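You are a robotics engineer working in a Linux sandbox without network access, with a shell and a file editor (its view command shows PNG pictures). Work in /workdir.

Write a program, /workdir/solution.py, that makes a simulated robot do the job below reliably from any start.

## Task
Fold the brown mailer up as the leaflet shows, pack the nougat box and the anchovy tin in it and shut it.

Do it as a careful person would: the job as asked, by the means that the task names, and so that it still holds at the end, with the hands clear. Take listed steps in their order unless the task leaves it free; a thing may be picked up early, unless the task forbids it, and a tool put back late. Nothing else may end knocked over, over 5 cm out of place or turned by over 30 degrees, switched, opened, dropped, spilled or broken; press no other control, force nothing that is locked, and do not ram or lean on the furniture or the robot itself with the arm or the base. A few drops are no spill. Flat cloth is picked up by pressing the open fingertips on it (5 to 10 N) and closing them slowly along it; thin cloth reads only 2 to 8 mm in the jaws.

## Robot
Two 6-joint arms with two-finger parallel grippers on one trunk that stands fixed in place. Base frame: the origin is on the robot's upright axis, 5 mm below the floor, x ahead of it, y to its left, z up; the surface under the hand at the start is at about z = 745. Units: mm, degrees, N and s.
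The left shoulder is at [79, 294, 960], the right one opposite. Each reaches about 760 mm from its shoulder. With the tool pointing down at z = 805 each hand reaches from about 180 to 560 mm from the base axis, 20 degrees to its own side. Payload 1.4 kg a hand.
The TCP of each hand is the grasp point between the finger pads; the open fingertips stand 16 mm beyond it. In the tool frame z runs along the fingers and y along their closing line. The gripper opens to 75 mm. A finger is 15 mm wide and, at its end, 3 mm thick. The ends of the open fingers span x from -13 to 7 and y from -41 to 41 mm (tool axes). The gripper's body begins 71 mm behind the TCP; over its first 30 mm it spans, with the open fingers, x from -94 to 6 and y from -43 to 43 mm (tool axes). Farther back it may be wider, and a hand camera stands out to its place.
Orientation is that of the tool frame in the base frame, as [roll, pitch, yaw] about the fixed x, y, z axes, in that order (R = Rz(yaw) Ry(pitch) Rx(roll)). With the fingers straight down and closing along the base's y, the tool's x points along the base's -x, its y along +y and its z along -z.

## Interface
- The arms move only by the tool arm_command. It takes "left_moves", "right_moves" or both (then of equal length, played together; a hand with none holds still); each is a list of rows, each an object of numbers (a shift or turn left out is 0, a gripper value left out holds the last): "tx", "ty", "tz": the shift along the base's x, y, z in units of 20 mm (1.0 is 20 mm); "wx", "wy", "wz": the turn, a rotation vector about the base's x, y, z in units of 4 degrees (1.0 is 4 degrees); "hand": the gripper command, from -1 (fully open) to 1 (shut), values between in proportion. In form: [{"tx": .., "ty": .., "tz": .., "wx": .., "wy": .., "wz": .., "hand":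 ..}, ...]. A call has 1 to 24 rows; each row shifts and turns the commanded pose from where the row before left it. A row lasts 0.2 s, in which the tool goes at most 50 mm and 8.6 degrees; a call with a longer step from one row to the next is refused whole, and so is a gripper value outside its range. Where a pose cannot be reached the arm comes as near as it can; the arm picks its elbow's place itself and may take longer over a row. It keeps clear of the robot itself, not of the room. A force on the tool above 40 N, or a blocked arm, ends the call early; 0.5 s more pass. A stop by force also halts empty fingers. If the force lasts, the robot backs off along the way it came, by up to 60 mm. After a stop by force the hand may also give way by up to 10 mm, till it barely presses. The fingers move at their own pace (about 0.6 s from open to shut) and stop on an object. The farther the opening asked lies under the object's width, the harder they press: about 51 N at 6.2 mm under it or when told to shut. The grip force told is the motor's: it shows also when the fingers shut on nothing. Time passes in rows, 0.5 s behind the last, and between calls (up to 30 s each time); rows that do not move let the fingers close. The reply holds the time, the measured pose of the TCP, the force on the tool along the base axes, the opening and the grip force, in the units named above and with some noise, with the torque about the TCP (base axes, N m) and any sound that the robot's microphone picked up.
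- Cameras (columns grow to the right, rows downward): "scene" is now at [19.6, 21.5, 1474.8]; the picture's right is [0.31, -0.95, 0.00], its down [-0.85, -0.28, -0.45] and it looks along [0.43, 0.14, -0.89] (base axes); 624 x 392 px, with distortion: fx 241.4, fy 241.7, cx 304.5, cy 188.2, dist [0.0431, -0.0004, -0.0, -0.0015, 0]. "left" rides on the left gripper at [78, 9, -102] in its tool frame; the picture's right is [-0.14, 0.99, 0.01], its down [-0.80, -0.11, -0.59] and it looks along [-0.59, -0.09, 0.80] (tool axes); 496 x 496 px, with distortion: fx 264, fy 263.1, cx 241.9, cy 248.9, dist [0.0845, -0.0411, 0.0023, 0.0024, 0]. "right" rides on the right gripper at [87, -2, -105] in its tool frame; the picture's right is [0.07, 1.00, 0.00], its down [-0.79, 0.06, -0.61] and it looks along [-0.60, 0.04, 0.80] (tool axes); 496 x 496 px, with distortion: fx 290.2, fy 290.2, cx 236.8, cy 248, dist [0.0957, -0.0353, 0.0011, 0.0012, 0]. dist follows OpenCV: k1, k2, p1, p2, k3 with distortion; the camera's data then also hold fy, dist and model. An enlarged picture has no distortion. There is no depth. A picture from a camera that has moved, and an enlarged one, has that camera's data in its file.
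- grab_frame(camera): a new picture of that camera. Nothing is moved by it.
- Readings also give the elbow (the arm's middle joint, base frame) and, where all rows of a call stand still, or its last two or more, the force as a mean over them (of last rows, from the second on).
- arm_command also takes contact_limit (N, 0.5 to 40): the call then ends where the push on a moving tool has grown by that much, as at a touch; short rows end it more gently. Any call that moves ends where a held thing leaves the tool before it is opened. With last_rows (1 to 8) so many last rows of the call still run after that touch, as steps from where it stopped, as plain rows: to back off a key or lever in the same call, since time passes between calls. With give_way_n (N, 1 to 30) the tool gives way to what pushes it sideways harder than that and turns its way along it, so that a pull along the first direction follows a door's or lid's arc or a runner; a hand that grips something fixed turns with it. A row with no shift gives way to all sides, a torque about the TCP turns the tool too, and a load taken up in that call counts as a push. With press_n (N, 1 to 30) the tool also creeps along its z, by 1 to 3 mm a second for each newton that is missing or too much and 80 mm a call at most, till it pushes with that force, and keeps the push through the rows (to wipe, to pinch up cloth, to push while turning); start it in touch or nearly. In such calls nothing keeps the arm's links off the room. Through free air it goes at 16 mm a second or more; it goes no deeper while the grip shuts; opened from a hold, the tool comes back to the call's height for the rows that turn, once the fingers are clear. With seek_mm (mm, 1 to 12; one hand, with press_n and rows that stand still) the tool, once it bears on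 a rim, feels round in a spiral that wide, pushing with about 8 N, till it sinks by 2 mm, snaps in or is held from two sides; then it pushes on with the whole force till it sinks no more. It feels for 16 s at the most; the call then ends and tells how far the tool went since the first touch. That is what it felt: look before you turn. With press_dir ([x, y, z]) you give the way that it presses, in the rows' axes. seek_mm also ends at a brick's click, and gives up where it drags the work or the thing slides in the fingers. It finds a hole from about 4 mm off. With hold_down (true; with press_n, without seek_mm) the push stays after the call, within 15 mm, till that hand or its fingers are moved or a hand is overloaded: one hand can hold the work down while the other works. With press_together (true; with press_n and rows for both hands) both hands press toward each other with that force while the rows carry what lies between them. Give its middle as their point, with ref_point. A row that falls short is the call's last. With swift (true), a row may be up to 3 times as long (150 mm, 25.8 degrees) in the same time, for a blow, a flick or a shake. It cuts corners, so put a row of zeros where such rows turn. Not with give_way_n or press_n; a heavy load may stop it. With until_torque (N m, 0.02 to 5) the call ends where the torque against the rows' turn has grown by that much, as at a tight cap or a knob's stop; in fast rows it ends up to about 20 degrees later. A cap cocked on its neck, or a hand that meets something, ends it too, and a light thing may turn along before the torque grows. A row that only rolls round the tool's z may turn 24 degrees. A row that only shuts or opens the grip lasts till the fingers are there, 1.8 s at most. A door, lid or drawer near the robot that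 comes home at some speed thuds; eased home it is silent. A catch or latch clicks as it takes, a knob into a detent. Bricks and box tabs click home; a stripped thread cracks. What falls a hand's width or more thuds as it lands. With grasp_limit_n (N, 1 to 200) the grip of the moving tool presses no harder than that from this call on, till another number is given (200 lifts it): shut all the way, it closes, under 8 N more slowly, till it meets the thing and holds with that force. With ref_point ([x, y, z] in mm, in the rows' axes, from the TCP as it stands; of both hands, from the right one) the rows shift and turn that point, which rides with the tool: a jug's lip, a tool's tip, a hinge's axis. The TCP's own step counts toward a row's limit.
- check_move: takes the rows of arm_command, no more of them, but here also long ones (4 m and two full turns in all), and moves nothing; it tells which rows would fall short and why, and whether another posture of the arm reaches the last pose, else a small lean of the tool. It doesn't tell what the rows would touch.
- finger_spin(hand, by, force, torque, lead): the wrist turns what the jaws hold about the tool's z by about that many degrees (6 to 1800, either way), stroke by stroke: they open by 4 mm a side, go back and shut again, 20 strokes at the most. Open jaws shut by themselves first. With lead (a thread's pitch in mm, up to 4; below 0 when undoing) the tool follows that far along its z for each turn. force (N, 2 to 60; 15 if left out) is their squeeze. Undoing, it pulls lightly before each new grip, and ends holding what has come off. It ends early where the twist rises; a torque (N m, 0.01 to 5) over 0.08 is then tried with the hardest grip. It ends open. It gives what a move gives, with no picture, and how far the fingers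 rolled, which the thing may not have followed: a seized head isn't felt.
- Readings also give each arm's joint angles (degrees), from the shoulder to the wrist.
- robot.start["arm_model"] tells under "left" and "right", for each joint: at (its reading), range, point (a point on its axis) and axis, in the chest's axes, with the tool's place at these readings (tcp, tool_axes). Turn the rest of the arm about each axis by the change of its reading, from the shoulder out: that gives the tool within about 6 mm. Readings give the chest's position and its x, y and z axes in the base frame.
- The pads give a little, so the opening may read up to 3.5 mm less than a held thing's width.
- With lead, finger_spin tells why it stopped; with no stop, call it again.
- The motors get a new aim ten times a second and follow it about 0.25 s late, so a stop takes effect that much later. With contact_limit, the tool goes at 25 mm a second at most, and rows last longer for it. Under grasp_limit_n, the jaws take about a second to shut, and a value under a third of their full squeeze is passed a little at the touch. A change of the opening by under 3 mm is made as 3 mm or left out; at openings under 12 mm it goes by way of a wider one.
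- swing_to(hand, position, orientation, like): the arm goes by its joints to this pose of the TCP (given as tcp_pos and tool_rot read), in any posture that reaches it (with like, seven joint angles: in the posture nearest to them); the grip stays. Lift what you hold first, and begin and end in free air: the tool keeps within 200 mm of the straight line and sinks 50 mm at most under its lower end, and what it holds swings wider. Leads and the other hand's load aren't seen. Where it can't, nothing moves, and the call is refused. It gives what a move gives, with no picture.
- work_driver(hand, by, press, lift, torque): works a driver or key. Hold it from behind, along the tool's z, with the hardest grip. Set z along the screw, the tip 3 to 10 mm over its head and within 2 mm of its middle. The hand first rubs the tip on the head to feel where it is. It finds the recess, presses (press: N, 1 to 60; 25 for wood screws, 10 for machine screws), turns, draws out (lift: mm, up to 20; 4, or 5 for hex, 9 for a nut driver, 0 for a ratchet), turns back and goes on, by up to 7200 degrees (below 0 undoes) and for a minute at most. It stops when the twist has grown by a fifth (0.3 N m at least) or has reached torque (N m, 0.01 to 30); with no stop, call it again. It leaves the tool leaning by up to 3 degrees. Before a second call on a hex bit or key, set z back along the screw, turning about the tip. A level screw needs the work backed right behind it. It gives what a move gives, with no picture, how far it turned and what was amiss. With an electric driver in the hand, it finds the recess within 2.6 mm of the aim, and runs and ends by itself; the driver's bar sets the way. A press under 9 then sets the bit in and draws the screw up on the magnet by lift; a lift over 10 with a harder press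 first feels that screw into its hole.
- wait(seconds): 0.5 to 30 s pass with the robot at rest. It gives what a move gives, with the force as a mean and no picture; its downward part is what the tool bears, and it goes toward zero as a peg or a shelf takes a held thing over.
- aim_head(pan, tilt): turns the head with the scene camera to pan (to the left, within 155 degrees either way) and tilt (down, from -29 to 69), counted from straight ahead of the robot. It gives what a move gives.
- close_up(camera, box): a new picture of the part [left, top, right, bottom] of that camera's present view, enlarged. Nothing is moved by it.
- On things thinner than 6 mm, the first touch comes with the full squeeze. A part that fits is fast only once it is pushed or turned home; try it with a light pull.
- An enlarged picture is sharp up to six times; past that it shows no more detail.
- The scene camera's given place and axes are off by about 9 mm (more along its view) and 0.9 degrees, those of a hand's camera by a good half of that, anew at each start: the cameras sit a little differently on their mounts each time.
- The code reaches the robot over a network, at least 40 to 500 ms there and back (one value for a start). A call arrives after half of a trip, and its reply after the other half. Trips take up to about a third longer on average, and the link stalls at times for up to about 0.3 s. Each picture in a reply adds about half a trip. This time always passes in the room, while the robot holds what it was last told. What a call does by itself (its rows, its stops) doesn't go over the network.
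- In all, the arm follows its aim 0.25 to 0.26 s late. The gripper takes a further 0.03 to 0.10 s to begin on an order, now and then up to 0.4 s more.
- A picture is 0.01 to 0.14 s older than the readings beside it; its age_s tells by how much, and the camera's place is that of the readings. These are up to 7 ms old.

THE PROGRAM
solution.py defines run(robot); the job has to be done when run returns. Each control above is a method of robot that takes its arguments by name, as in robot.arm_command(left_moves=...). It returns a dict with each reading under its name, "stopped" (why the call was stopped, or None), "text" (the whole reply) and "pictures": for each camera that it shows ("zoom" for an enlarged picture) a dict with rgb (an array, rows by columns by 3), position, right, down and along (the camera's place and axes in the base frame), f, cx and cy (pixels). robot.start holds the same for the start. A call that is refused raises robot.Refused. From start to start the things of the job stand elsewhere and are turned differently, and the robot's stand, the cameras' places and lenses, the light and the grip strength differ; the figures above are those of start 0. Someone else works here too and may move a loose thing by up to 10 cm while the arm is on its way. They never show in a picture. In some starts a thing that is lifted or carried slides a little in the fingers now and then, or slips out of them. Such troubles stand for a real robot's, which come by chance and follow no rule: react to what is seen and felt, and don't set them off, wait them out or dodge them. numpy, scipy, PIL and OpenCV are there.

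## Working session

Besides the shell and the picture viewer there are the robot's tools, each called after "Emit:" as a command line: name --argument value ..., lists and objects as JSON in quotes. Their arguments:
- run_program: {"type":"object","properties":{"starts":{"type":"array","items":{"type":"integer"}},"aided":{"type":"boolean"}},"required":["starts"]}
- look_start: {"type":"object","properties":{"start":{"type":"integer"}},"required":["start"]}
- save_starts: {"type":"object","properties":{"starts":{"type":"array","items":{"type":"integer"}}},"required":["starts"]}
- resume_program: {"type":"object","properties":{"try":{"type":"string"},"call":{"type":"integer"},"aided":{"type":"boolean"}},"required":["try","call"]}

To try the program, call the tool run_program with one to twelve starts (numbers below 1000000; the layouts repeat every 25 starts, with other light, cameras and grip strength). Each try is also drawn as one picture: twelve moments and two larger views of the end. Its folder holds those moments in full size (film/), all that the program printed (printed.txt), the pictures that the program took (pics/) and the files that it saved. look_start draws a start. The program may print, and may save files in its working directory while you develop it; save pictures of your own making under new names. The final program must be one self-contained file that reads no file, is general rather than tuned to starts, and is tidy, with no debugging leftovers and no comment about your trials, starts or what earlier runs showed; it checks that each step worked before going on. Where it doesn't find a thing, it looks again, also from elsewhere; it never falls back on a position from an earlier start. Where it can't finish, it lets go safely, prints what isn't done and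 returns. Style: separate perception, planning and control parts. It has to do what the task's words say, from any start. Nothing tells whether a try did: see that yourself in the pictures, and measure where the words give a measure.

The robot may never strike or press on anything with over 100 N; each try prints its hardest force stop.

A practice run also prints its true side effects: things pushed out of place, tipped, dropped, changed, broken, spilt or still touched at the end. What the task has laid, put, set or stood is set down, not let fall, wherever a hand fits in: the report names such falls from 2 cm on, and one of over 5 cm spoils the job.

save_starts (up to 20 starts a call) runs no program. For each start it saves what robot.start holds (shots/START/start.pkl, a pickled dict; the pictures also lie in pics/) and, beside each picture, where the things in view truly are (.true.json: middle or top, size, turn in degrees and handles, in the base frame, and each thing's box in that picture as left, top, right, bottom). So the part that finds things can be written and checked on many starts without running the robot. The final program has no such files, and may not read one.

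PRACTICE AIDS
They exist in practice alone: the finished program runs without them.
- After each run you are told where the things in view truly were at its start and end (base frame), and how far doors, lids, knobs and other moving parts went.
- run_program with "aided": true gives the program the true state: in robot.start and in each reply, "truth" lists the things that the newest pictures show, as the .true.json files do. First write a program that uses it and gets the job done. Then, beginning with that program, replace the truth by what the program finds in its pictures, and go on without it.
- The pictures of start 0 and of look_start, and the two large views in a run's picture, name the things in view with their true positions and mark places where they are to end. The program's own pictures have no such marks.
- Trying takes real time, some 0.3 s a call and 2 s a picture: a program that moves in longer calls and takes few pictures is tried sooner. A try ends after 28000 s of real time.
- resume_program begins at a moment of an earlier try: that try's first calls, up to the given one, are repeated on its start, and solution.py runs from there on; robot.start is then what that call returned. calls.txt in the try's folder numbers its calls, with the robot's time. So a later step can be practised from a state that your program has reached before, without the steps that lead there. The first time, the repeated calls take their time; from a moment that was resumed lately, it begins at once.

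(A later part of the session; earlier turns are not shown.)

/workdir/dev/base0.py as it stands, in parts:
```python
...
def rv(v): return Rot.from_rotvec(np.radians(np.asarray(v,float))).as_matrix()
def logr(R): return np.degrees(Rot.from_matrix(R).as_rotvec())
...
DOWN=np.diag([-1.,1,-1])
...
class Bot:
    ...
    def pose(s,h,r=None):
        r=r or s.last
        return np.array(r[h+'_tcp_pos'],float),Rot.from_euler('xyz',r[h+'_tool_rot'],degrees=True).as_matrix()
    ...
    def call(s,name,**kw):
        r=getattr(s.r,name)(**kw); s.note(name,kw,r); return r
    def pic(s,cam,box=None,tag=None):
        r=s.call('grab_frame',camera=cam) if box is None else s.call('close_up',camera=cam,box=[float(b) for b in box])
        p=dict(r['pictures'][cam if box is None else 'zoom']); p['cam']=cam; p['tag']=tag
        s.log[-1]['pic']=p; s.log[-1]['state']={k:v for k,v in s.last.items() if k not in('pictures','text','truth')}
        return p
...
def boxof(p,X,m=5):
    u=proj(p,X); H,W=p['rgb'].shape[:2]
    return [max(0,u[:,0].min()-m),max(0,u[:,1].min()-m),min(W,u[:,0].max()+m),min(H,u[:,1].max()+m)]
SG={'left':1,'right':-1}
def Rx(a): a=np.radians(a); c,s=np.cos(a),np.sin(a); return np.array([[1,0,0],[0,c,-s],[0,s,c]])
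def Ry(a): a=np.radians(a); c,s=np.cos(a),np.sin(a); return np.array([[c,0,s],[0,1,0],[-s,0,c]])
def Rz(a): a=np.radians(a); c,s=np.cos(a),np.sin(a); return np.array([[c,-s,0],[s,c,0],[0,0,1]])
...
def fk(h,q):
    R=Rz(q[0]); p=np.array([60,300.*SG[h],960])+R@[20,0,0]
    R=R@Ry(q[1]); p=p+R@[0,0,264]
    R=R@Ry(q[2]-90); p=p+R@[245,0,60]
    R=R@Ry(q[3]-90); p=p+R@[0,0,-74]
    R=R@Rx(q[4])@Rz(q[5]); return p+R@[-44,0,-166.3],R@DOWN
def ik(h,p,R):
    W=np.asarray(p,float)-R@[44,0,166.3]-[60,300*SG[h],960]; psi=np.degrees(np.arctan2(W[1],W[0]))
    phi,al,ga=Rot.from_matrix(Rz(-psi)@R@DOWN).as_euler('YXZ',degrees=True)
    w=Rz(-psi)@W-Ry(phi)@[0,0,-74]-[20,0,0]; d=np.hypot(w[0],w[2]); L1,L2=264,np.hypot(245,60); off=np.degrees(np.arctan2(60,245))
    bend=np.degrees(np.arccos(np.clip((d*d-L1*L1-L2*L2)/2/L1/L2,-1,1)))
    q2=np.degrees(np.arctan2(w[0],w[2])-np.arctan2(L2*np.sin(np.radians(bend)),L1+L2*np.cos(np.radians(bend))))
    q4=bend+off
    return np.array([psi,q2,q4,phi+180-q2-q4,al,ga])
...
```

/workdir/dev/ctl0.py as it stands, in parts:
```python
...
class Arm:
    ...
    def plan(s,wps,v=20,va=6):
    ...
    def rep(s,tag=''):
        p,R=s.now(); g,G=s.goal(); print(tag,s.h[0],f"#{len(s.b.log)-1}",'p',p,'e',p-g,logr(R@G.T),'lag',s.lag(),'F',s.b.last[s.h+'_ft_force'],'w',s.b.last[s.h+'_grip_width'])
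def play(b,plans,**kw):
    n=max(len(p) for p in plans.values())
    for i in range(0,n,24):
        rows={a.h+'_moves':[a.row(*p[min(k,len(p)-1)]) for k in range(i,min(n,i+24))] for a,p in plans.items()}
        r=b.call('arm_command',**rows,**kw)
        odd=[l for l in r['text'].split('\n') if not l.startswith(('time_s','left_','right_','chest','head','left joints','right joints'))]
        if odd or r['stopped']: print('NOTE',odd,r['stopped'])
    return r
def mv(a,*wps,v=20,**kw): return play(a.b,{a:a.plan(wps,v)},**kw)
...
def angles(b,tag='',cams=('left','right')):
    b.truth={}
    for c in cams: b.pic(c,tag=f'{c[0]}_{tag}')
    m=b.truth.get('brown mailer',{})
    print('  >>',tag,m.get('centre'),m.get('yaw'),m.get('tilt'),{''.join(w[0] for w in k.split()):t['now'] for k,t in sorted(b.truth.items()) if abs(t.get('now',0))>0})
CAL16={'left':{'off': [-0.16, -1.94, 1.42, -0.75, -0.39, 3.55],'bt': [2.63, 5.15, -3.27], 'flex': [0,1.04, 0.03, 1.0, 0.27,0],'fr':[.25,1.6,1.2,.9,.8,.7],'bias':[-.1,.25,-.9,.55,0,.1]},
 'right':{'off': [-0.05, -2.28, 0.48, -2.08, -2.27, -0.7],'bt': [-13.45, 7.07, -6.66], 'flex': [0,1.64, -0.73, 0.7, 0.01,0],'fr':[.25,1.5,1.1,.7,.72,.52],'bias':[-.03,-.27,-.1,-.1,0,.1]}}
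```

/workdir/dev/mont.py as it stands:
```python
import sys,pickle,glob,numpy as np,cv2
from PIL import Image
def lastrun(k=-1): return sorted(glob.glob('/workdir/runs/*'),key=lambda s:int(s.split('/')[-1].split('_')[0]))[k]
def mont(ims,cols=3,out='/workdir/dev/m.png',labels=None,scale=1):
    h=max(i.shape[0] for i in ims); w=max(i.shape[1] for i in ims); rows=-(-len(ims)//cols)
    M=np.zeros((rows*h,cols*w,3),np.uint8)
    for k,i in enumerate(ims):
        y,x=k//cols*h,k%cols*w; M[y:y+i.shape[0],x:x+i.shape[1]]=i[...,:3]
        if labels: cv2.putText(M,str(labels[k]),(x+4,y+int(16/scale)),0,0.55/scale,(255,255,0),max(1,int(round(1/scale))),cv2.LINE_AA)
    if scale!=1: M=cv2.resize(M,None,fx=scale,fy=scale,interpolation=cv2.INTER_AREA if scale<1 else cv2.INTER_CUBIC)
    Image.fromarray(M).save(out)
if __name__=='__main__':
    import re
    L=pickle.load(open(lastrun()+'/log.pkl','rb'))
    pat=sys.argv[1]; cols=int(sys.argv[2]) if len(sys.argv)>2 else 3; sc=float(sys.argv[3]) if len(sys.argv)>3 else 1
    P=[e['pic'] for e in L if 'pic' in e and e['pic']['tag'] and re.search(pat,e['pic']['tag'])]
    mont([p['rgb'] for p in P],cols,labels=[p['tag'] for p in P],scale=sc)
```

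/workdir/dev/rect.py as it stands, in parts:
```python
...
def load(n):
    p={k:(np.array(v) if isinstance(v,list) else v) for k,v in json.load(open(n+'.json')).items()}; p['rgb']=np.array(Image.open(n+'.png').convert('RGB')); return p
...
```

View /workdir/dev/leaf.png

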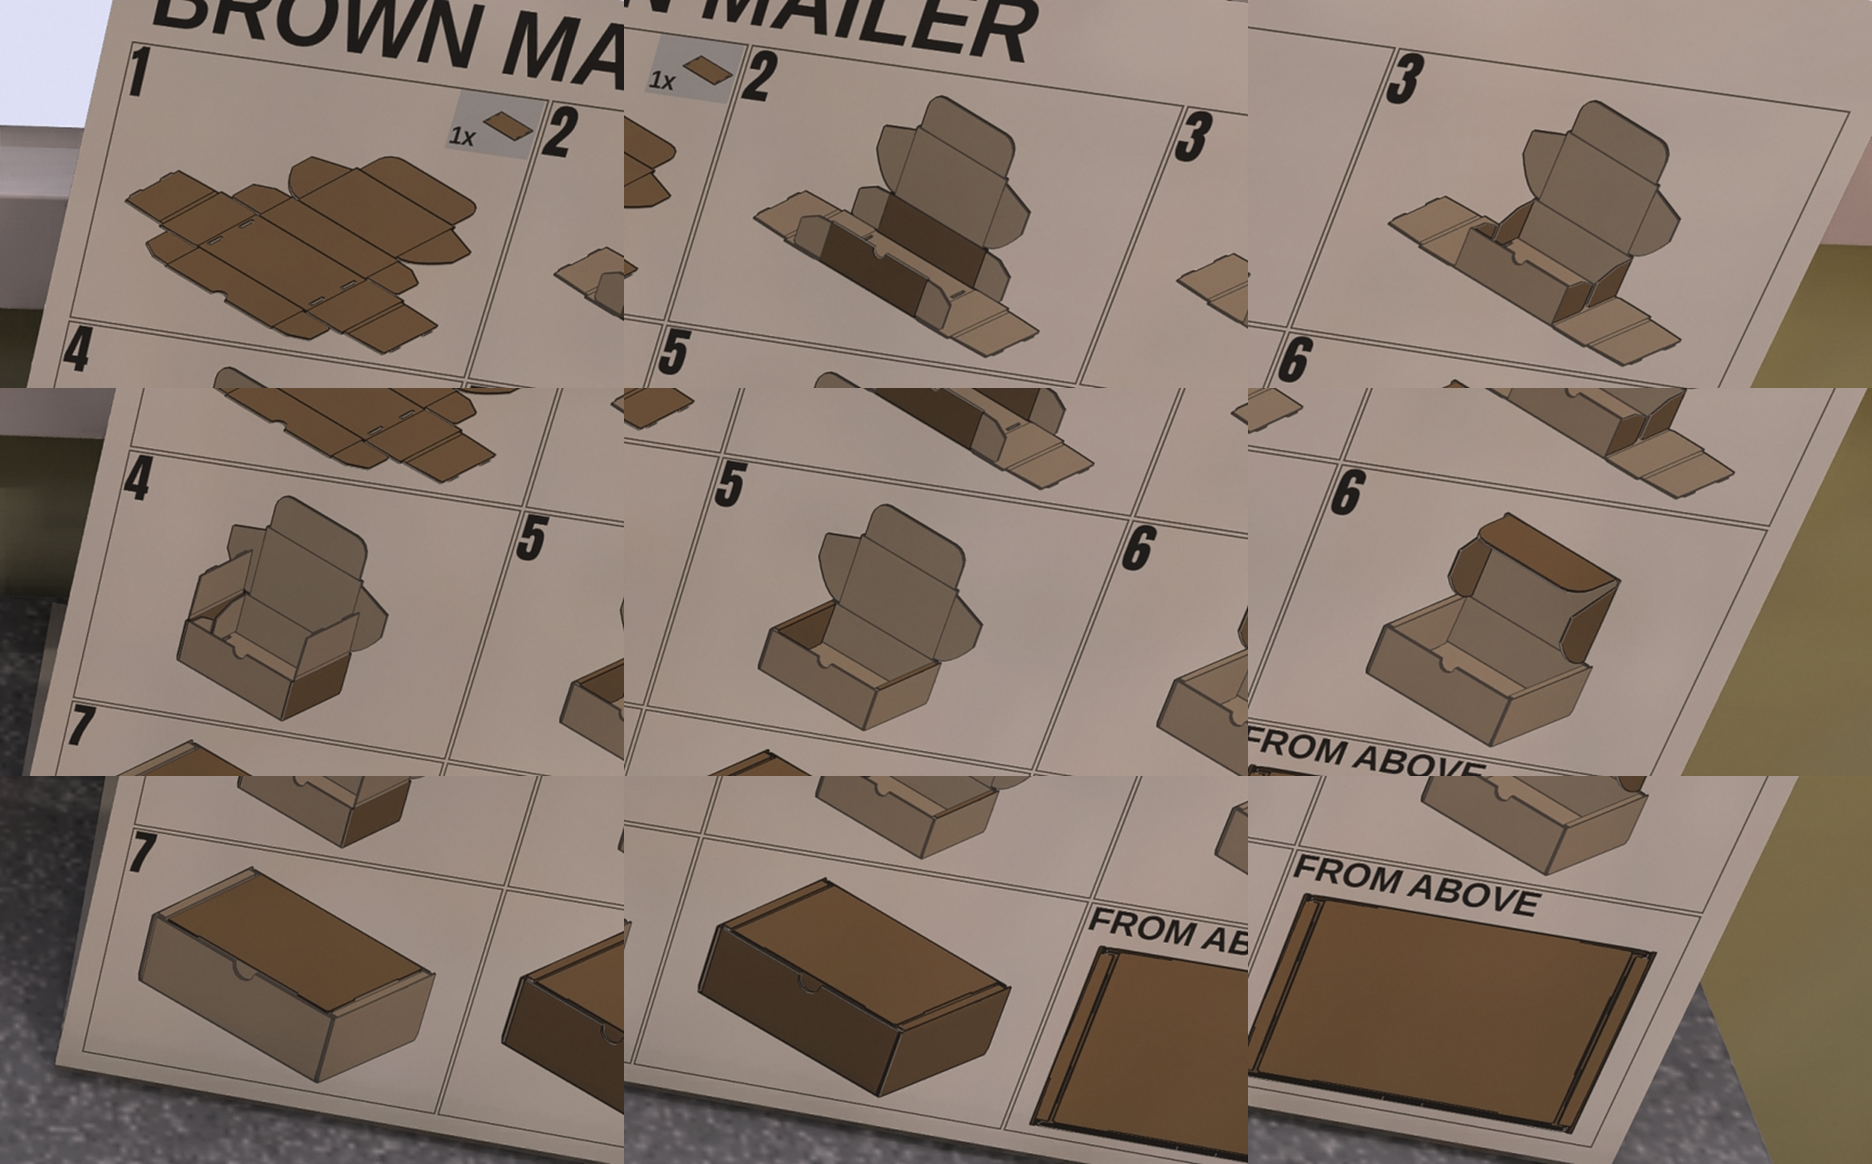

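View /workdir/dev/blank.png

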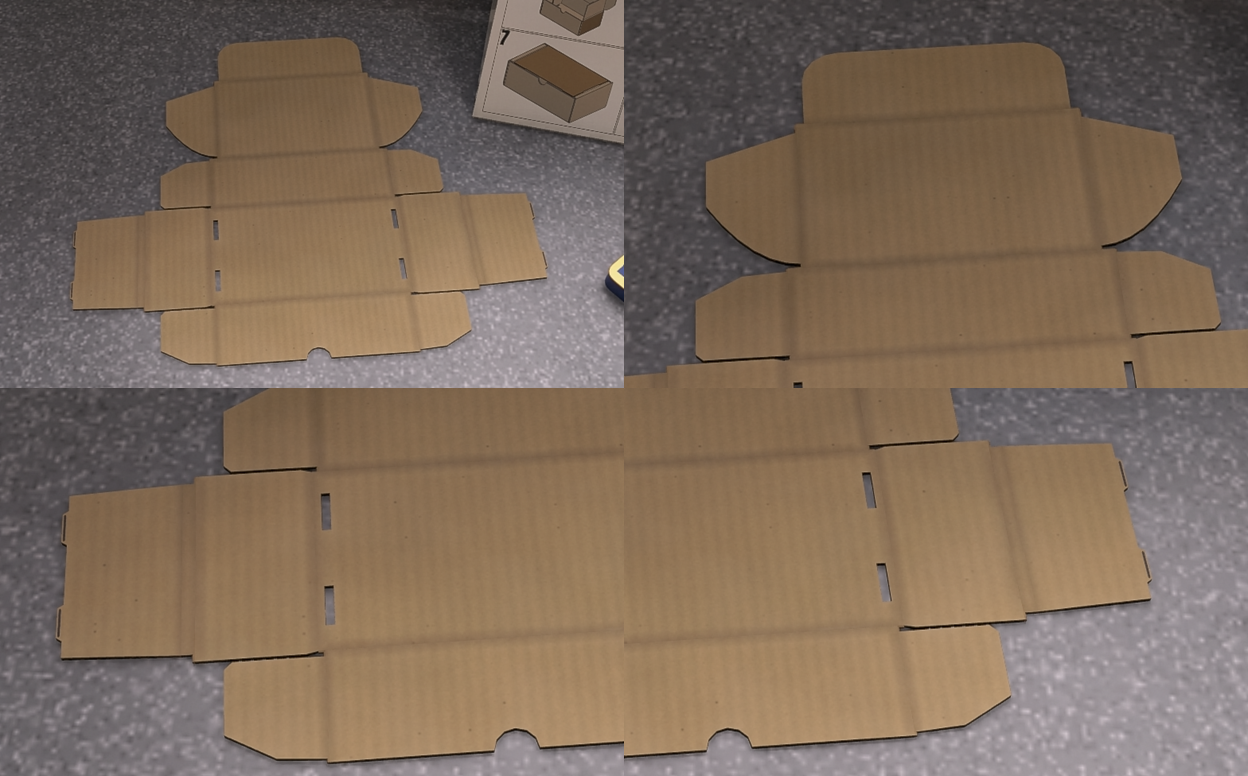

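```bash
cd /workdir; cat > dev/exp/e8.py <<'E'
def go(b):
    L,R=Arm(b,'left',CAL16['left']),Arm(b,'right',CAL16['right']); T=734.8; TR=731.3
    b.call('aim_head',pan=0,tilt=62); sc=b.pic('scene')
    def shot(tag,z=False):
        angles(b,tag,['right'])
        if z: b.pic('scene',boxof(sc,np.array([[300,-300,735],[460,-120,735]])),'z_'+tag)
    RL=Rx(-30)@Rz(-90)@DOWN
    R0=Rx(33)@Rz(-90)@DOWN; W=60
    def at(pA,roll,yaw):
        Rt=Rz(-yaw)@Ry(-roll)@R0
        return dict(p=np.array(pA)-Rt[:,1]*(W/2+2),R=Rt)
    play(b,{L:L.plan([dict(p=[385,70,T+60],R=RL,w=74,j=1)],35),R:R.plan([dict(at([412,-245,TR+40],0,-5),w=W,j=1)],35)})
    mv(L,dict(p=[385,70,T+3],v=10),dict(F=[0,0,-22],n=3)); L.rep()
    mv(R,dict(at([412,-245,TR+3],-3,-5),v=8),dict(F=[0,0,-2]),dict(at([412,-230,TR+3],-3,-5),v=3),dict(F=[0,6,-3],n=4),{}); R.rep(); shot('a',1)
    mv(R,dict(at([412,-229,TR+19],12,-5),F=[0,6,0],n=4)); R.rep(); shot('b',1)
    mv(R,dict(at([412,-229,TR+19],13,12),F=[0,6,0],n=3)); R.rep(); shot('c',1)
    mv(R,dict(at([412,-224,TR+39],13,25),F=[0,1,0],n=3)); R.rep(); shot('d',1)
    mv(R,dict(at([412,-190,TR+69],13,25),F=[0,0,0],n=5)); R.rep(); shot('e',1)
E
cat dev/base0.py dev/ctl0.py dev/exp/e8.py > solution.py; python3 - <<'E'
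import json
t=json.load(open([f for f in __import__('glob').glob('/workdir/shots/16/**/*scene*true.json',recursive=True)][0]))
t=t if isinstance(t,list) else t.get('things',t)
for x in t:
    if x['name'] in('brown mailer','brown mailer front wall','brown mailer left inner wall'): print(x)
E
```

```text
{'name': 'brown mailer', 'centre': [385.0, -4.0, 736.0], 'size': [186.0, 108.0, 3.0], 'yaw': -90.0, 'tilt': 0, 'foot_top_z': [735.0, 738.0], 'box': [276, 181, 349, 222]}
{'name': 'brown mailer front wall', 'centre': [300.0, -5.0, 736.0], 'moves': 'turns', 'axis': [-0.01, 1.0, 0.0], 'pivot': [331.0, -5.0, 736.0], 'now': 0.0, 'shut_open': [90.0, 0.0], 'box': [276, 217, 350, 244]}
```

Emit:
run_program --starts '[16]' --aided true

```text
start 16: the program ran to its end; ended at 16 s after 16 calls; force stops 0; side effects: parcel is still touched; picture: runs/011_start16/film.png
truly, at the start (base frame, mm): brown mailer middle [385.0, -4.0, 736.0], turned -90.0 degrees; nougat box middle [308.0, -323.0, 743.0], turned 109.0 degrees; brown mailer inside top [389.0, -4.0, 738.0], turned -90.0 degrees; anchovy tin middle [465.0, 285.0, 745.0], turned 5.0 degrees; brown mailer right wall top middle [386.0, -162.0, 736.0], turned to -0.0 degrees (shut 90.0, open 0.0); brown mailer right inner wall middle [386.0, -195.0, 736.0], turned to 0.0 degrees (shut 90.0, open 0.0); brown mailer right outer wall middle [385.0, -128.0, 736.0], turned to -0.0 degrees (shut 90.0, open 0.0); brown mailer right front ear middle [302.0, -118.0, 736.0], turned to -0.0 degrees (shut 90.0, open 0.0); brown mailer right back ear middle [468.0, -117.0, 736.0], turned to -0.0 degrees (shut 90.0, open 0.0); brown mailer front wall middle [300.0, -5.0, 736.0], turned to 0.0 degrees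 (shut 90.0, open 0.0); brown mailer back wall middle [469.0, -4.0, 736.0], turned to -0.0 degrees (shut 90.0, open 0.0); brown mailer right lid wing middle [553.0, -108.0, 736.0], turned to 0.0 degrees (shut 90.0, open 0.0); steel barrel middle [381.0, 660.0, 782.0], turned -66.0 degrees; brown mailer lid middle [552.0, -3.0, 736.0], turned to -0.0 degrees (shut 90.0, open 0.0); mailer leaflet middle [501.0, -462.0, 867.0], turned -118.0 degrees; brown mailer left front ear middle [301.0, 109.0, 736.0], turned to -0.0 degrees (shut 90.0, open 0.0)
truly, at the end (base frame, mm): brown mailer middle [385.0, -4.0, 736.0], turned -90.0 degrees; nougat box middle [271.0, -272.0, 743.0], turned 102.0 degrees; brown mailer inside top [389.0, -4.0, 738.0], turned -90.0 degrees; anchovy tin middle [465.0, 285.0, 745.0], turned 5.0 degrees; brown mailer left outer wall middle [384.0, 120.0, 736.0], turned to 0.0 degrees (shut 90.0, open 0.0); brown mailer right inner wall middle [386.0, -196.0, 736.0], turned to -0.0 degrees (shut 90.0, open 0.0); brown mailer right wall top middle [386.0, -162.0, 736.0], turned to -0.0 degrees (shut 90.0, open 0.0); brown mailer left wall top middle [384.0, 153.0, 736.0], turned to -0.0 degrees (shut 90.0, open 0.0); brown mailer left front ear middle [301.0, 109.0, 736.0], turned to 0.0 degrees (shut 90.0, open 0.0); brown mailer left back ear middle [467.0, 110.0, 736.0], turned to 0.0 degrees (shut 90.0, open 0.0); brown mailer right outer wall middle [385.0, -128.0, 736.0], turned to -0.0 degrees (shut 90.0, open 0.0); brown mailer left inner wall middle [384.0, 187.0, 736.0], turned to -0.0 degrees (shut 90.0, open 0.0); brown mailer front wall middle [301.0, -5.0, 736.0], turned to 0.0 degrees (shut 90.0, open 0.0); brown mailer back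 wall middle [469.0, -4.0, 736.0], turned to 0.0 degrees (shut 90.0, open 0.0); brown mailer right front ear middle [302.0, -119.0, 736.0], turned to -0.0 degrees (shut 90.0, open 0.0); brown mailer right back ear middle [468.0, -118.0, 736.0], turned to 0.0 degrees (shut 90.0, open 0.0)
truly, parts that move: brown mailer right wall top turns from 90 (shut) to 0 (open) degrees: -0 at the start, -0 to -0 on the way, -0 at the end; brown mailer right inner wall turns from 90 (shut) to 0 (open) degrees: 0 at the start, 0 to 0 on the way, -0 at the end; brown mailer right outer wall turns from 90 (shut) to 0 (open) degrees: -0 at the start, -0 to -0 on the way, -0 at the end; brown mailer right front ear turns from 90 (shut) to 0 (open) degrees: -0 at the start, -0 to -0 on the way, -0 at the end; brown mailer right back ear turns from 90 (shut) to 0 (open) degrees: -0 at the start, -0 to -0 on the way, 0 at the end; brown mailer front wall turns from 90 (shut) to 0 (open) degrees: 0 at the start, 0 to 0 on the way, 0 at the end; brown mailer back wall turns from 90 (shut) to 0 (open) degrees: -0 at the start, -0 to -0 on the way, 0 at the end; brown mailer right lid wing turns from 90 (shut) to 0 (open) degrees: 0 at the start, 0 to 0 on the way, 0 at the end
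Traceback (most recent call last):
  File "solution.py", line 100, in run
    try: go(b)
         ~~^^^
  File "solution.py", line 179, in go
    mv(R,dict(at([412,-190,TR+69],13,25),F=[0,0,0],n=5)); R.rep(); shot('e',1)
    ~~^^^^^^^^^^^^^^^^^^^^^^^^^^^^^^^^^^^^^^^^^^^^^^^^^^
  File "solution.py", line 149, in mv
    def mv(a,*wps,v=20,**kw): return play(a.b,{a:a.plan(wps,v)},**kw)
                                                 ~~~~~~^^^^^^^
  File "solution.py", line 124, in plan
    n=int(np.ceil(max(w.get('n',1),np.linalg.norm(p-p0)/w.get('v',v),np.linalg.norm(r)/va))); q1=s.ik(p,R)
                                                                                                 ~~~~^^^^^
  File "solution.py", line 115, in ik
    if np.linalg.norm(s.fk(q)[0]-p)>1 or (q<LO+1.5).any() or (q>HI-1.5).any() or q[2]<18: raise ValueError(f'unreachable {s.h} {p} {q}')
                                                                                          ^^^^^^^^^^^^^^^^^^^^^^^^^^^^^^^^^^^^^^^^^^^^^^
ValueError: unreachable right [ 383.7 -176.8  793.1] [   1.2   18.6  147.5   -9.6   26.2 -117.3]
```

```bash
cd /workdir; cat $(ls -d runs/*|tail -1)/out.txt; python3 dev/mont.py 'z_|r_' 4 0.7
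```

```text
 l #4 p [374.6  77.4 731.9] e [-10.4   7.4  -5.9] [ 2.   2.  -0.5] lag [-0.2  7.4  3.7  3.4  3.9  0.2] F [-5.6, 2.2, 27.6] w 74.5
NOTE ['the right forearm leant on something, up to 11 N'] None
 r #5 p [ 379.  -225.6  740.7] e [-1.2  7.2  4.7] [ 0.4 -0.3  0.4] lag [ 0.6  0.   0.7 -0.4  2.1 -0.1] F [1.0, -2.3, -1.4] w 59.1
  >> a [385.0, -4.0, 736.0] -90.0 0 {}
 r #8 p [ 372.2 -217.9  757.1] e [-8.6 13.9 13.5] [3.  1.8 1. ] lag [-0.  -0.3  1.2 -2.7  2.2  0.6] F [2.4, -1.8, 2.2] w 58.8
  >> b [385.0, -4.0, 736.0] -90.0 0 {}
 r #11 p [ 376.6 -206.6  760.8] e [-4.9 15.9 17.7] [ 3.3 -1.9  4.3] lag [ 0.6  0.3  1.4 -1.9 -0.6 -3. ] F [0.8, -3.7, 3.2] w 58.8
  >> c [385.0, -4.0, 736.0] -90.0 0 {}
 r #14 p [ 376.7 -204.2  766.6] e [-7.1  6.6  3.5] [ 0.9 -0.3  2.5] lag [ 0.3 -1.1  0.6 -1.7 -1.7 -2.3] F [2.1, -0.1, -1.8] w 59.1
  >> d [385.0, -4.0, 736.0] -90.0 0 {}
```

View /workdir/dev/m.png

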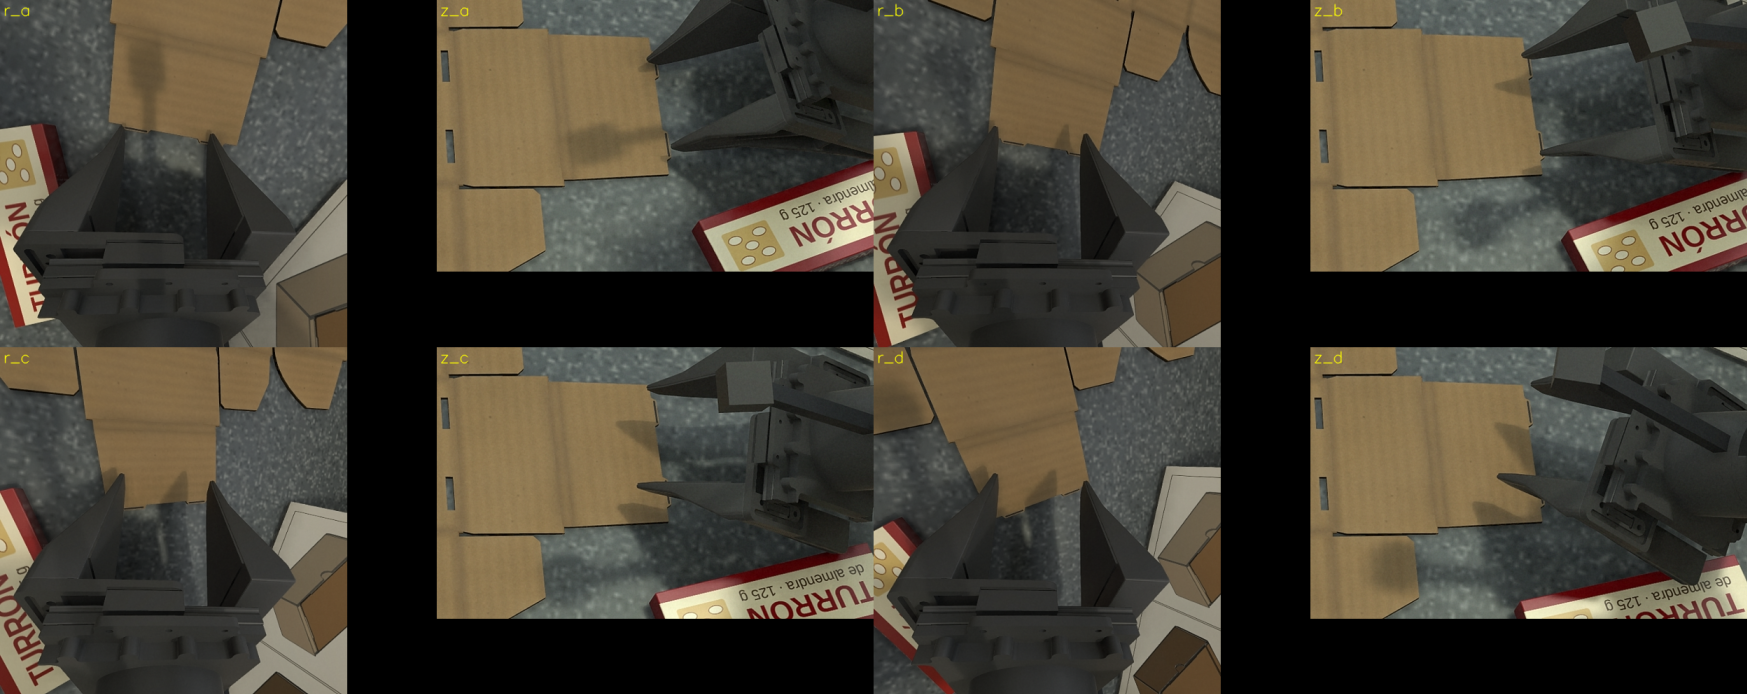

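```bash
cd /workdir; cat > dev/exp/e8.py <<'E'
def go(b):
    L,R=Arm(b,'left',CAL16['left']),Arm(b,'right',CAL16['right']); T=734.8; TR=731.3
    b.call('aim_head',pan=0,tilt=62); sc=b.pic('scene')
    def shot(tag,z=False):
        angles(b,tag,['right'])
        if z: b.pic('scene',boxof(sc,np.array([[300,-300,735],[460,-120,735]])),'z_'+tag)
    RL=Rx(-30)@Rz(-90)@DOWN
    R0=Rx(15)@Rz(-90)@DOWN; W=60
    def at(pA,roll,yaw,lean=0):
        Rt=Rx(lean)@Rz(yaw)@Ry(roll)@R0
        return dict(p=np.array(pA)+Rt[:,1]*(W/2+2),R=Rt)
    play(b,{L:L.plan([dict(p=[385,70,T+60],R=RL,w=74,j=1)],35),R:R.plan([dict(at([360,-245,TR+40],0,-5),w=W,j=1)],35)})
    mv(L,dict(p=[385,70,T+3],v=10),dict(F=[0,0,-22],n=3)); L.rep()
    mv(R,dict(at([360,-245,TR+1],-3,-5),v=8),dict(F=[0,0,-2]),dict(at([360,-232,TR+1],-3,-5),v=3),dict(F=[0,6,-3],n=4),{}); R.rep(); shot('a',1)
    mv(R,dict(at([360,-231,TR+16],13,-5),F=[0,6,-1],n=4)); R.rep(); shot('b',1)
    mv(R,dict(at([360,-231,TR+16],15,10),F=[0,6,-1],n=3)); R.rep(); shot('c',1)
    mv(R,dict(at([360,-228,TR+49],13,25,35),F=[0,2,0],n=3)); R.rep(); shot('d',1)
    mv(R,dict(at([360,-190,TR+69],13,25,35),F=[0,0,0],n=5)); R.rep(); shot('e',1)
E
cat dev/base0.py dev/ctl0.py dev/exp/e8.py > solution.py
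```

```text
(no output)
```

Emit:
run_program --starts '[16]' --aided true

```text
start 16: the program ran to its end; ended at 19 s after 19 calls; force stops 0; side effects: parcel is still touched; picture: runs/012_start16/film.png
truly, at the start (base frame, mm): brown mailer middle [385.0, -4.0, 736.0], turned -90.0 degrees; nougat box middle [308.0, -323.0, 743.0], turned 109.0 degrees; brown mailer inside top [389.0, -4.0, 738.0], turned -90.0 degrees; anchovy tin middle [465.0, 285.0, 745.0], turned 5.0 degrees; brown mailer right wall top middle [386.0, -162.0, 736.0], turned to -0.0 degrees (shut 90.0, open 0.0); brown mailer right inner wall middle [386.0, -195.0, 736.0], turned to 0.0 degrees (shut 90.0, open 0.0); brown mailer right outer wall middle [385.0, -128.0, 736.0], turned to -0.0 degrees (shut 90.0, open 0.0); brown mailer right front ear middle [302.0, -118.0, 736.0], turned to -0.0 degrees (shut 90.0, open 0.0); brown mailer right back ear middle [468.0, -117.0, 736.0], turned to -0.0 degrees (shut 90.0, open 0.0); brown mailer front wall middle [300.0, -5.0, 736.0], turned to 0.0 degrees (shut 90.0, open 0.0); brown mailer back wall middle [469.0, -4.0, 736.0], turned to -0.0 degrees (shut 90.0, open 0.0); brown mailer right lid wing middle [553.0, -108.0, 736.0], turned to 0.0 degrees (shut 90.0, open 0.0); steel barrel middle [381.0, 660.0, 782.0], turned -66.0 degrees; brown mailer lid middle [552.0, -3.0, 736.0], turned to -0.0 degrees (shut 90.0, open 0.0); mailer leaflet middle [501.0, -462.0, 867.0], turned -118.0 degrees; brown mailer left front ear middle [301.0, 109.0, 736.0], turned to -0.0 degrees (shut 90.0, open 0.0)
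truly, at the end (base frame, mm): brown mailer middle [385.0, -4.0, 736.0], turned -90.0 degrees; nougat box middle [308.0, -323.0, 743.0], turned 109.0 degrees; brown mailer inside top [389.0, -4.0, 738.0], turned -90.0 degrees; anchovy tin middle [465.0, 285.0, 745.0], turned 5.0 degrees; brown mailer left outer wall middle [384.0, 120.0, 736.0], turned to 0.0 degrees (shut 90.0, open 0.0); brown mailer left wall top middle [384.0, 153.0, 736.0], turned to -0.0 degrees (shut 90.0, open 0.0); brown mailer left front ear middle [301.0, 109.0, 736.0], turned to 0.0 degrees (shut 90.0, open 0.0); brown mailer left back ear middle [467.0, 110.0, 736.0], turned to 0.0 degrees (shut 90.0, open 0.0); brown mailer right inner wall middle [386.0, -196.0, 736.0], turned to 0.0 degrees (shut 90.0, open 0.0); brown mailer right wall top middle [386.0, -162.0, 736.0], turned to -0.0 degrees (shut 90.0, open 0.0); brown mailer left inner wall middle [384.0, 187.0, 736.0], turned to -0.0 degrees (shut 90.0, open 0.0); brown mailer right outer wall middle [385.0, -128.0, 736.0], turned to -0.0 degrees (shut 90.0, open 0.0); brown mailer front wall middle [301.0, -5.0, 736.0], turned to -0.0 degrees (shut 90.0, open 0.0); brown mailer back wall middle [470.0, -4.0, 736.0], turned to 0.0 degrees (shut 90.0, open 0.0); brown mailer right back ear middle [468.0, -118.0, 736.0], turned to 0.0 degrees (shut 90.0, open 0.0); brown mailer right front ear middle [302.0, -119.0, 736.0], turned to -0.0 degrees (shut 90.0, open 0.0)
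truly, parts that move: brown mailer right wall top turns from 90 (shut) to 0 (open) degrees: -0 at the start, -0 to -0 on the way, -0 at the end; brown mailer right inner wall turns from 90 (shut) to 0 (open) degrees: 0 at the start, 0 to 0 on the way, 0 at the end; brown mailer right outer wall turns from 90 (shut) to 0 (open) degrees: -0 at the start, -0 to -0 on the way, -0 at the end; brown mailer right front ear turns from 90 (shut) to 0 (open) degrees: -0 at the start, -0 to -0 on the way, -0 at the end; brown mailer right back ear turns from 90 (shut) to 0 (open) degrees: -0 at the start, -0 to -0 on the way, 0 at the end; brown mailer front wall turns from 90 (shut) to 0 (open) degrees: 0 at the start, 0 to 0 on the way, -0 at the end; brown mailer back wall turns from 90 (shut) to 0 (open) degrees: -0 at the start, -0 to -0 on the way, 0 at the end; brown mailer right lid wing turns from 90 (shut) to 0 (open) degrees: 0 at the start, 0 to 0 on the way, 0 at the end
```

```bash
cd /workdir; cat $(ls -d runs/*|tail -1)/out.txt; python3 dev/mont.py 'z_' 3 0.7
```

```text
 l #4 p [373.6  76.9 732. ] e [-11.4   6.9  -5.8] [ 2.   2.1 -0.6] lag [-0.1  7.4  3.7  3.3  4.   0.1] F [-5.3, 2.8, 27.7] w 74.5
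 r #5 p [ 385.9 -218.1  739.5] e [-6.  16.7  5.5] [2.9 0.1 1.8] lag [ 0.3 -0.5  0.7 -0.2  1.1 -0.6] F [1.9, -0.7, -0.4] w 59.9
  >> a [385.0, -4.0, 736.0] -90.0 0 {}
 r #8 p [ 398.8 -213.9  743.7] e [ 7.7 19.8  3.6] [ 3.6 -1.8  0.5] lag [ 0.1  1.2 -0.8  2.6  0.9 -0.1] F [-3.2, -0.7, 1.6] w 59.9
  >> b [385.0, -4.0, 736.0] -90.0 0 {}
 r #11 p [ 398.7 -200.9  744.6] e [ 8.3 24.7  5.6] [ 4.8 -1.  -1.5] lag [ 0.2  1.1 -0.5  1.3 -1.   1.7] F [-4.2, 0.0, 0.5] w 59.9
  >> c [385.0, -4.0, 736.0] -90.0 0 {}
NOTE ['the right forearm leant on something, up to 23 N', 'stops so far: 1', 'stopped in row 7 (right hand): the arm was blocked (forearm on something outside); the commanded pose is now the measured one'] stopped in row 7 (right hand): the arm was blocked (forearm on something outside); the commanded pose is now the measured one
 r #14 p [ 392.4 -203.2  800.4] e [ 4.1  9.9 18.4] [-2.1 -0.2 -0.2] lag [-1.6  4.9 -1.8  0.4  2.7  3.9] F [0.0, 1.3, 1.4] w 59.9
  >> d [385.0, -4.0, 736.0] -90.0 0 {}
NOTE ['the right forearm leant on something, up to 7 N', 'stops so far: 1'] None
 r #17 p [ 389.8 -168.2  818.7] e [ 1.5  6.9 16.8] [-5.2  0.2 -0.6] lag [-1.9  3.  -0.1 -0.8  4.2  5.5] F [3.9, -1.8, -1.2] w 59.9
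  >> e [385.0, -4.0, 736.0] -90.0 0 {}
```

View /workdir/dev/m.png

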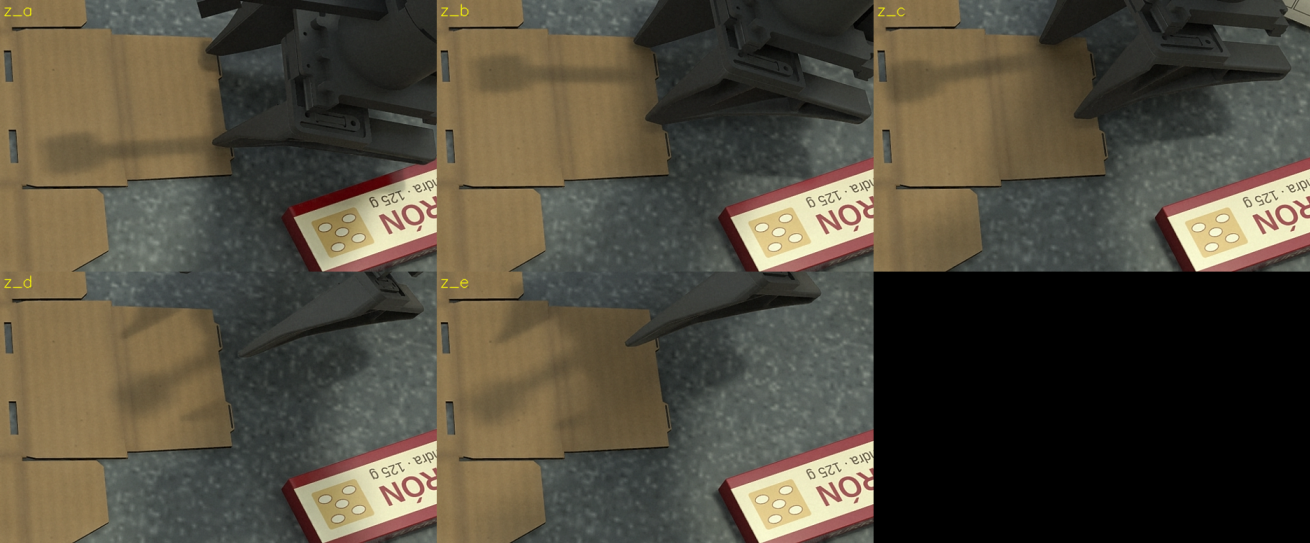

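```bash
cd /workdir; cat > dev/exp/e9.py <<'E'
def go(b):
    rng=np.random.default_rng(1)
    q={h:ik(h,*b.cmd[h]) for h in SG}; D=[]
    def step(T,n,z,tag):
        rows={}
        for h in SG:
            rr=[]
            for t in list(np.arange(1,n+1)/n)+[1]*z:
                p,R=fk(h,q[h]+(T[h]-q[h])*t); p0,R0=b.cmd[h]; b.cmd[h]=(p,R)
                rr.append(dict(zip(('tx','ty','tz','wx','wy','wz'),map(float,[*(p-p0)/20,*logr(R@R0.T)/4]))))
            rows[h+'_moves']=rr; q[h]=T[h].copy()
        r=b.call('arm_command',**rows)
        if 'reach' in r['text'] or r['stopped']: print(tag,r['text'][-300:])
        D.append(dict(tag=tag,n=n,z=z,t=r['time_s'],**{h:(q[h].copy(),ik(h,*b.pose(h)),np.r_[r[h+'_ft_force'],r[h+'_torque']]) for h in SG}))
    C={h:ik(h,np.array([330,SG[h]*250,900.]),DOWN) for h in SG}
    step(C,10,1,'go')
    for sg in (1,-1):
        step({h:q[h]+sg*4 for h in SG},4,0,'pre')
        step(q,1,0,'rest')
        for i in range(12): step({h:q[h]+sg*.12 for h in SG},1,0,'small')
    for i in range(40):
        T={h:ik(h,np.array([rng.uniform(250,400),SG[h]*rng.uniform(170,260),rng.uniform(860,960)]),rv(rng.uniform(-1,1,3)*[20,25,0])@Rz(rng.uniform(-40,40))@DOWN) for h in SG}
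        if i%2: T={h:q[h]+rng.choice([-1,1],6)*rng.uniform(3.5,5,6)*[.3,1,1,1,.6,.6] for h in SG}
        step(T,int(rng.choice([5,10,20])) if i%2 else 16,0,'rand')
        if i%4==0: step(q,1,0,'rest')
    pickle.dump(D,open('D.pkl','wb'))
E
cat dev/base0.py dev/exp/e9.py > solution.py
```

```text
(no output)
```

Emit:
run_program --starts '[12,3]' --aided true

```text
start 12: the program ran to its end; ended at 197 s after 79 calls; force stops 0; side effects: none; picture: runs/013_start12/film.png
truly, at the start (base frame, mm): brown mailer middle [371.0, -13.0, 746.0], turned -87.0 degrees; nougat box middle [438.0, 332.0, 753.0], turned -54.0 degrees; brown mailer inside top [375.0, -13.0, 748.0], turned -87.0 degrees; anchovy tin middle [311.0, -292.0, 755.0], turned -157.0 degrees; piston middle [209.0, 701.0, 768.0], turned -123.0 degrees; mailer leaflet middle [588.0, -421.0, 877.0], turned -107.0 degrees; brown mailer right inner wall middle [381.0, -204.0, 746.0], turned to 0.0 degrees (shut 90.0, open 0.0); steel barrel middle [352.0, 775.0, 789.0], turned -121.0 degrees; brown mailer right wall top middle [379.0, -171.0, 746.0], turned to -0.0 degrees (shut 90.0, open 0.0); brown mailer left inner wall middle [360.0, 178.0, 746.0], turned to 0.0 degrees (shut 90.0, open 0.0); brown mailer right front ear middle [294.0, -131.0, 746.0], turned to -0.0 degrees (shut 90.0, open 0.0); brown mailer right outer wall middle [377.0, -137.0, 746.0], turned to -0.0 degrees (shut 90.0, open 0.0); brown mailer left wall top middle [362.0, 144.0, 746.0], turned to 0.0 degrees (shut 90.0, open 0.0)
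truly, at the end (base frame, mm): brown mailer middle [371.0, -13.0, 746.0], turned -87.0 degrees; nougat box middle [438.0, 332.0, 753.0], turned -54.0 degrees; brown mailer inside top [375.0, -13.0, 748.0], turned -87.0 degrees; anchovy tin middle [311.0, -292.0, 755.0], turned -157.0 degrees; brown mailer right inner wall middle [381.0, -204.0, 746.0], turned to 0.0 degrees (shut 90.0, open 0.0); brown mailer right wall top middle [379.0, -171.0, 746.0], turned to -0.0 degrees (shut 90.0, open 0.0); brown mailer right front ear middle [294.0, -131.0, 746.0], turned to -0.0 degrees (shut 90.0, open 0.0); brown mailer right outer wall middle [377.0, -137.0, 746.0], turned to -0.0 degrees (shut 90.0, open 0.0); brown mailer right back ear middle [460.0, -122.0, 746.0], turned to -0.0 degrees (shut 90.0, open 0.0); brown mailer left wall top middle [362.0, 144.0, 746.0], turned to 0.0 degrees (shut 90.0, open 0.0); brown mailer left outer wall middle [364.0, 111.0, 746.0], turned to -0.0 degrees (shut 90.0, open 0.0); brown mailer left inner wall middle [360.0, 178.0, 746.0], turned to 0.0 degrees (shut 90.0, open 0.0); brown mailer left front ear middle [282.0, 96.0, 746.0], turned to -0.0 degrees (shut 90.0, open 0.0); brown mailer left back ear middle [448.0, 105.0, 746.0], turned to 0.0 degrees (shut 90.0, open 0.0); brown mailer front wall middle [287.0, -18.0, 746.0], turned to 0.0 degrees (shut 90.0, open 0.0); brown mailer right lid wing middle [544.0, -109.0, 746.0], turned to 0.0 degrees (shut 90.0, open 0.0)
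truly, parts that move: brown mailer right inner wall turns from 90 (shut) to 0 (open) degrees: 0 at the start, 0 to 0 on the way, 0 at the end; brown mailer right wall top turns from 90 (shut) to 0 (open) degrees: -0 at the start, -0 to -0 on the way, -0 at the end; brown mailer left inner wall turns from 90 (shut) to 0 (open) degrees: 0 at the start, 0 to 0 on the way, 0 at the end; brown mailer right front ear turns from 90 (shut) to 0 (open) degrees: -0 at the start, -0 to -0 on the way, -0 at the end; brown mailer right outer wall turns from 90 (shut) to 0 (open) degrees: -0 at the start, -0 to -0 on the way, -0 at the end; brown mailer left wall top turns from 90 (shut) to 0 (open) degrees: 0 at the start, 0 to 0 on the way, 0 at the end; brown mailer left outer wall turns from 90 (shut) to 0 (open) degrees: -0 at the start, -0 to -0 on the way, -0 at the end; brown mailer left front ear turns from 90 (shut) to 0 (open) degrees: -0 at the start, -0 to -0 on the way, -0 at the end

start 3: the program ran to its end; ended at 167 s after 79 calls; force stops 0; side effects: none; picture: runs/013_start3/film.png
truly, at the start (base frame, mm): brown mailer middle [375.0, -83.0, 743.0], turned -83.0 degrees; nougat box middle [499.0, 216.0, 750.0], turned 142.0 degrees; brown mailer inside top [379.0, -83.0, 745.0], turned -83.0 degrees; anchovy tin middle [349.0, -456.0, 752.0], turned 149.0 degrees; brown mailer right front ear middle [306.0, -206.0, 743.0], turned to -0.0 degrees (shut 90.0, open 0.0); brown mailer right wall top middle [394.0, -240.0, 743.0], turned to -0.0 degrees (shut 90.0, open 0.0); brown mailer right inner wall middle [398.0, -273.0, 743.0], turned to 0.0 degrees (shut 90.0, open 0.0); brown mailer right outer wall middle [390.0,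 -206.0, 743.0], turned to -0.0 degrees (shut 90.0, open 0.0); brown mailer front wall middle [291.0, -94.0, 743.0], turned to 0.0 degrees (shut 90.0, open 0.0); piston middle [223.0, 640.0, 767.0], turned -96.0 degrees; brown mailer right back ear middle [471.0, -186.0, 743.0], turned to -0.0 degrees (shut 90.0, open 0.0); steel barrel middle [363.0, 678.0, 787.0], turned -155.0 degrees; brown mailer back wall middle [459.0, -73.0, 743.0], turned to -0.0 degrees (shut 90.0, open 0.0); brown mailer left inner wall middle [352.0, 106.0, 743.0], turned to 0.0 degrees (shut 90.0, open 0.0); brown mailer right lid wing middle [554.0, -167.0, 743.0], turned to 0.0 degrees (shut 90.0, open 0.0); brown mailer left front ear middle [278.0, 19.0, 743.0], turned to -0.0 degrees (shut 90.0, open 0.0)
truly, at the end (base frame, mm): brown mailer middle [375.0, -83.0, 743.0], turned -83.0 degrees; nougat box middle [499.0, 216.0, 750.0], turned 142.0 degrees; brown mailer inside top [379.0, -83.0, 745.0], turned -83.0 degrees; anchovy tin middle [349.0, -456.0, 752.0], turned 149.0 degrees; brown mailer right front ear middle [306.0, -206.0, 743.0], turned to -0.0 degrees (shut 90.0, open 0.0); brown mailer right outer wall middle [390.0, -206.0, 743.0], turned to -0.0 degrees (shut 90.0, open 0.0); brown mailer right wall top middle [394.0, -240.0, 743.0], turned to -0.0 degrees (shut 90.0, open 0.0); brown mailer right inner wall middle [398.0, -273.0, 743.0], turned to 0.0 degrees (shut 90.0, open 0.0); brown mailer front wall middle [291.0, -94.0, 743.0], turned to 0.0 degrees (shut 90.0, open 0.0); brown mailer right back ear middle [471.0, -186.0, 743.0], turned to -0.0 degrees (shut 90.0, open 0.0); brown mailer left inner wall middle [352.0, 106.0, 743.0], turned to 0.0 degrees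 (shut 90.0, open 0.0); brown mailer left wall top middle [356.0, 73.0, 743.0], turned to 0.0 degrees (shut 90.0, open 0.0); brown mailer back wall middle [459.0, -73.0, 743.0], turned to -0.0 degrees (shut 90.0, open 0.0); brown mailer left outer wall middle [360.0, 40.0, 743.0], turned to -0.0 degrees (shut 90.0, open 0.0); brown mailer left back ear middle [443.0, 40.0, 743.0], turned to 0.0 degrees (shut 90.0, open 0.0); brown mailer left front ear middle [278.0, 19.0, 743.0], turned to -0.0 degrees (shut 90.0, open 0.0)
truly, parts that move: brown mailer right front ear turns from 90 (shut) to 0 (open) degrees: -0 at the start, -0 to -0 on the way, -0 at the end; brown mailer right wall top turns from 90 (shut) to 0 (open) degrees: -0 at the start, -0 to -0 on the way, -0 at the end; brown mailer right inner wall turns from 90 (shut) to 0 (open) degrees: 0 at the start, 0 to 0 on the way, 0 at the end; brown mailer right outer wall turns from 90 (shut) to 0 (open) degrees: -0 at the start, -0 to -0 on the way, -0 at the end; brown mailer front wall turns from 90 (shut) to 0 (open) degrees: 0 at the start, 0 to 0 on the way, 0 at the end; brown mailer right back ear turns from 90 (shut) to 0 (open) degrees: -0 at the start, -0 to -0 on the way, -0 at the end; brown mailer back wall turns from 90 (shut) to 0 (open) degrees: -0 at the start, -0 to -0 on the way, -0 at the end; brown mailer left inner wall turns from 90 (shut) to 0 (open) degrees: 0 at the start, 0 to 0 on the way, 0 at the end
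```

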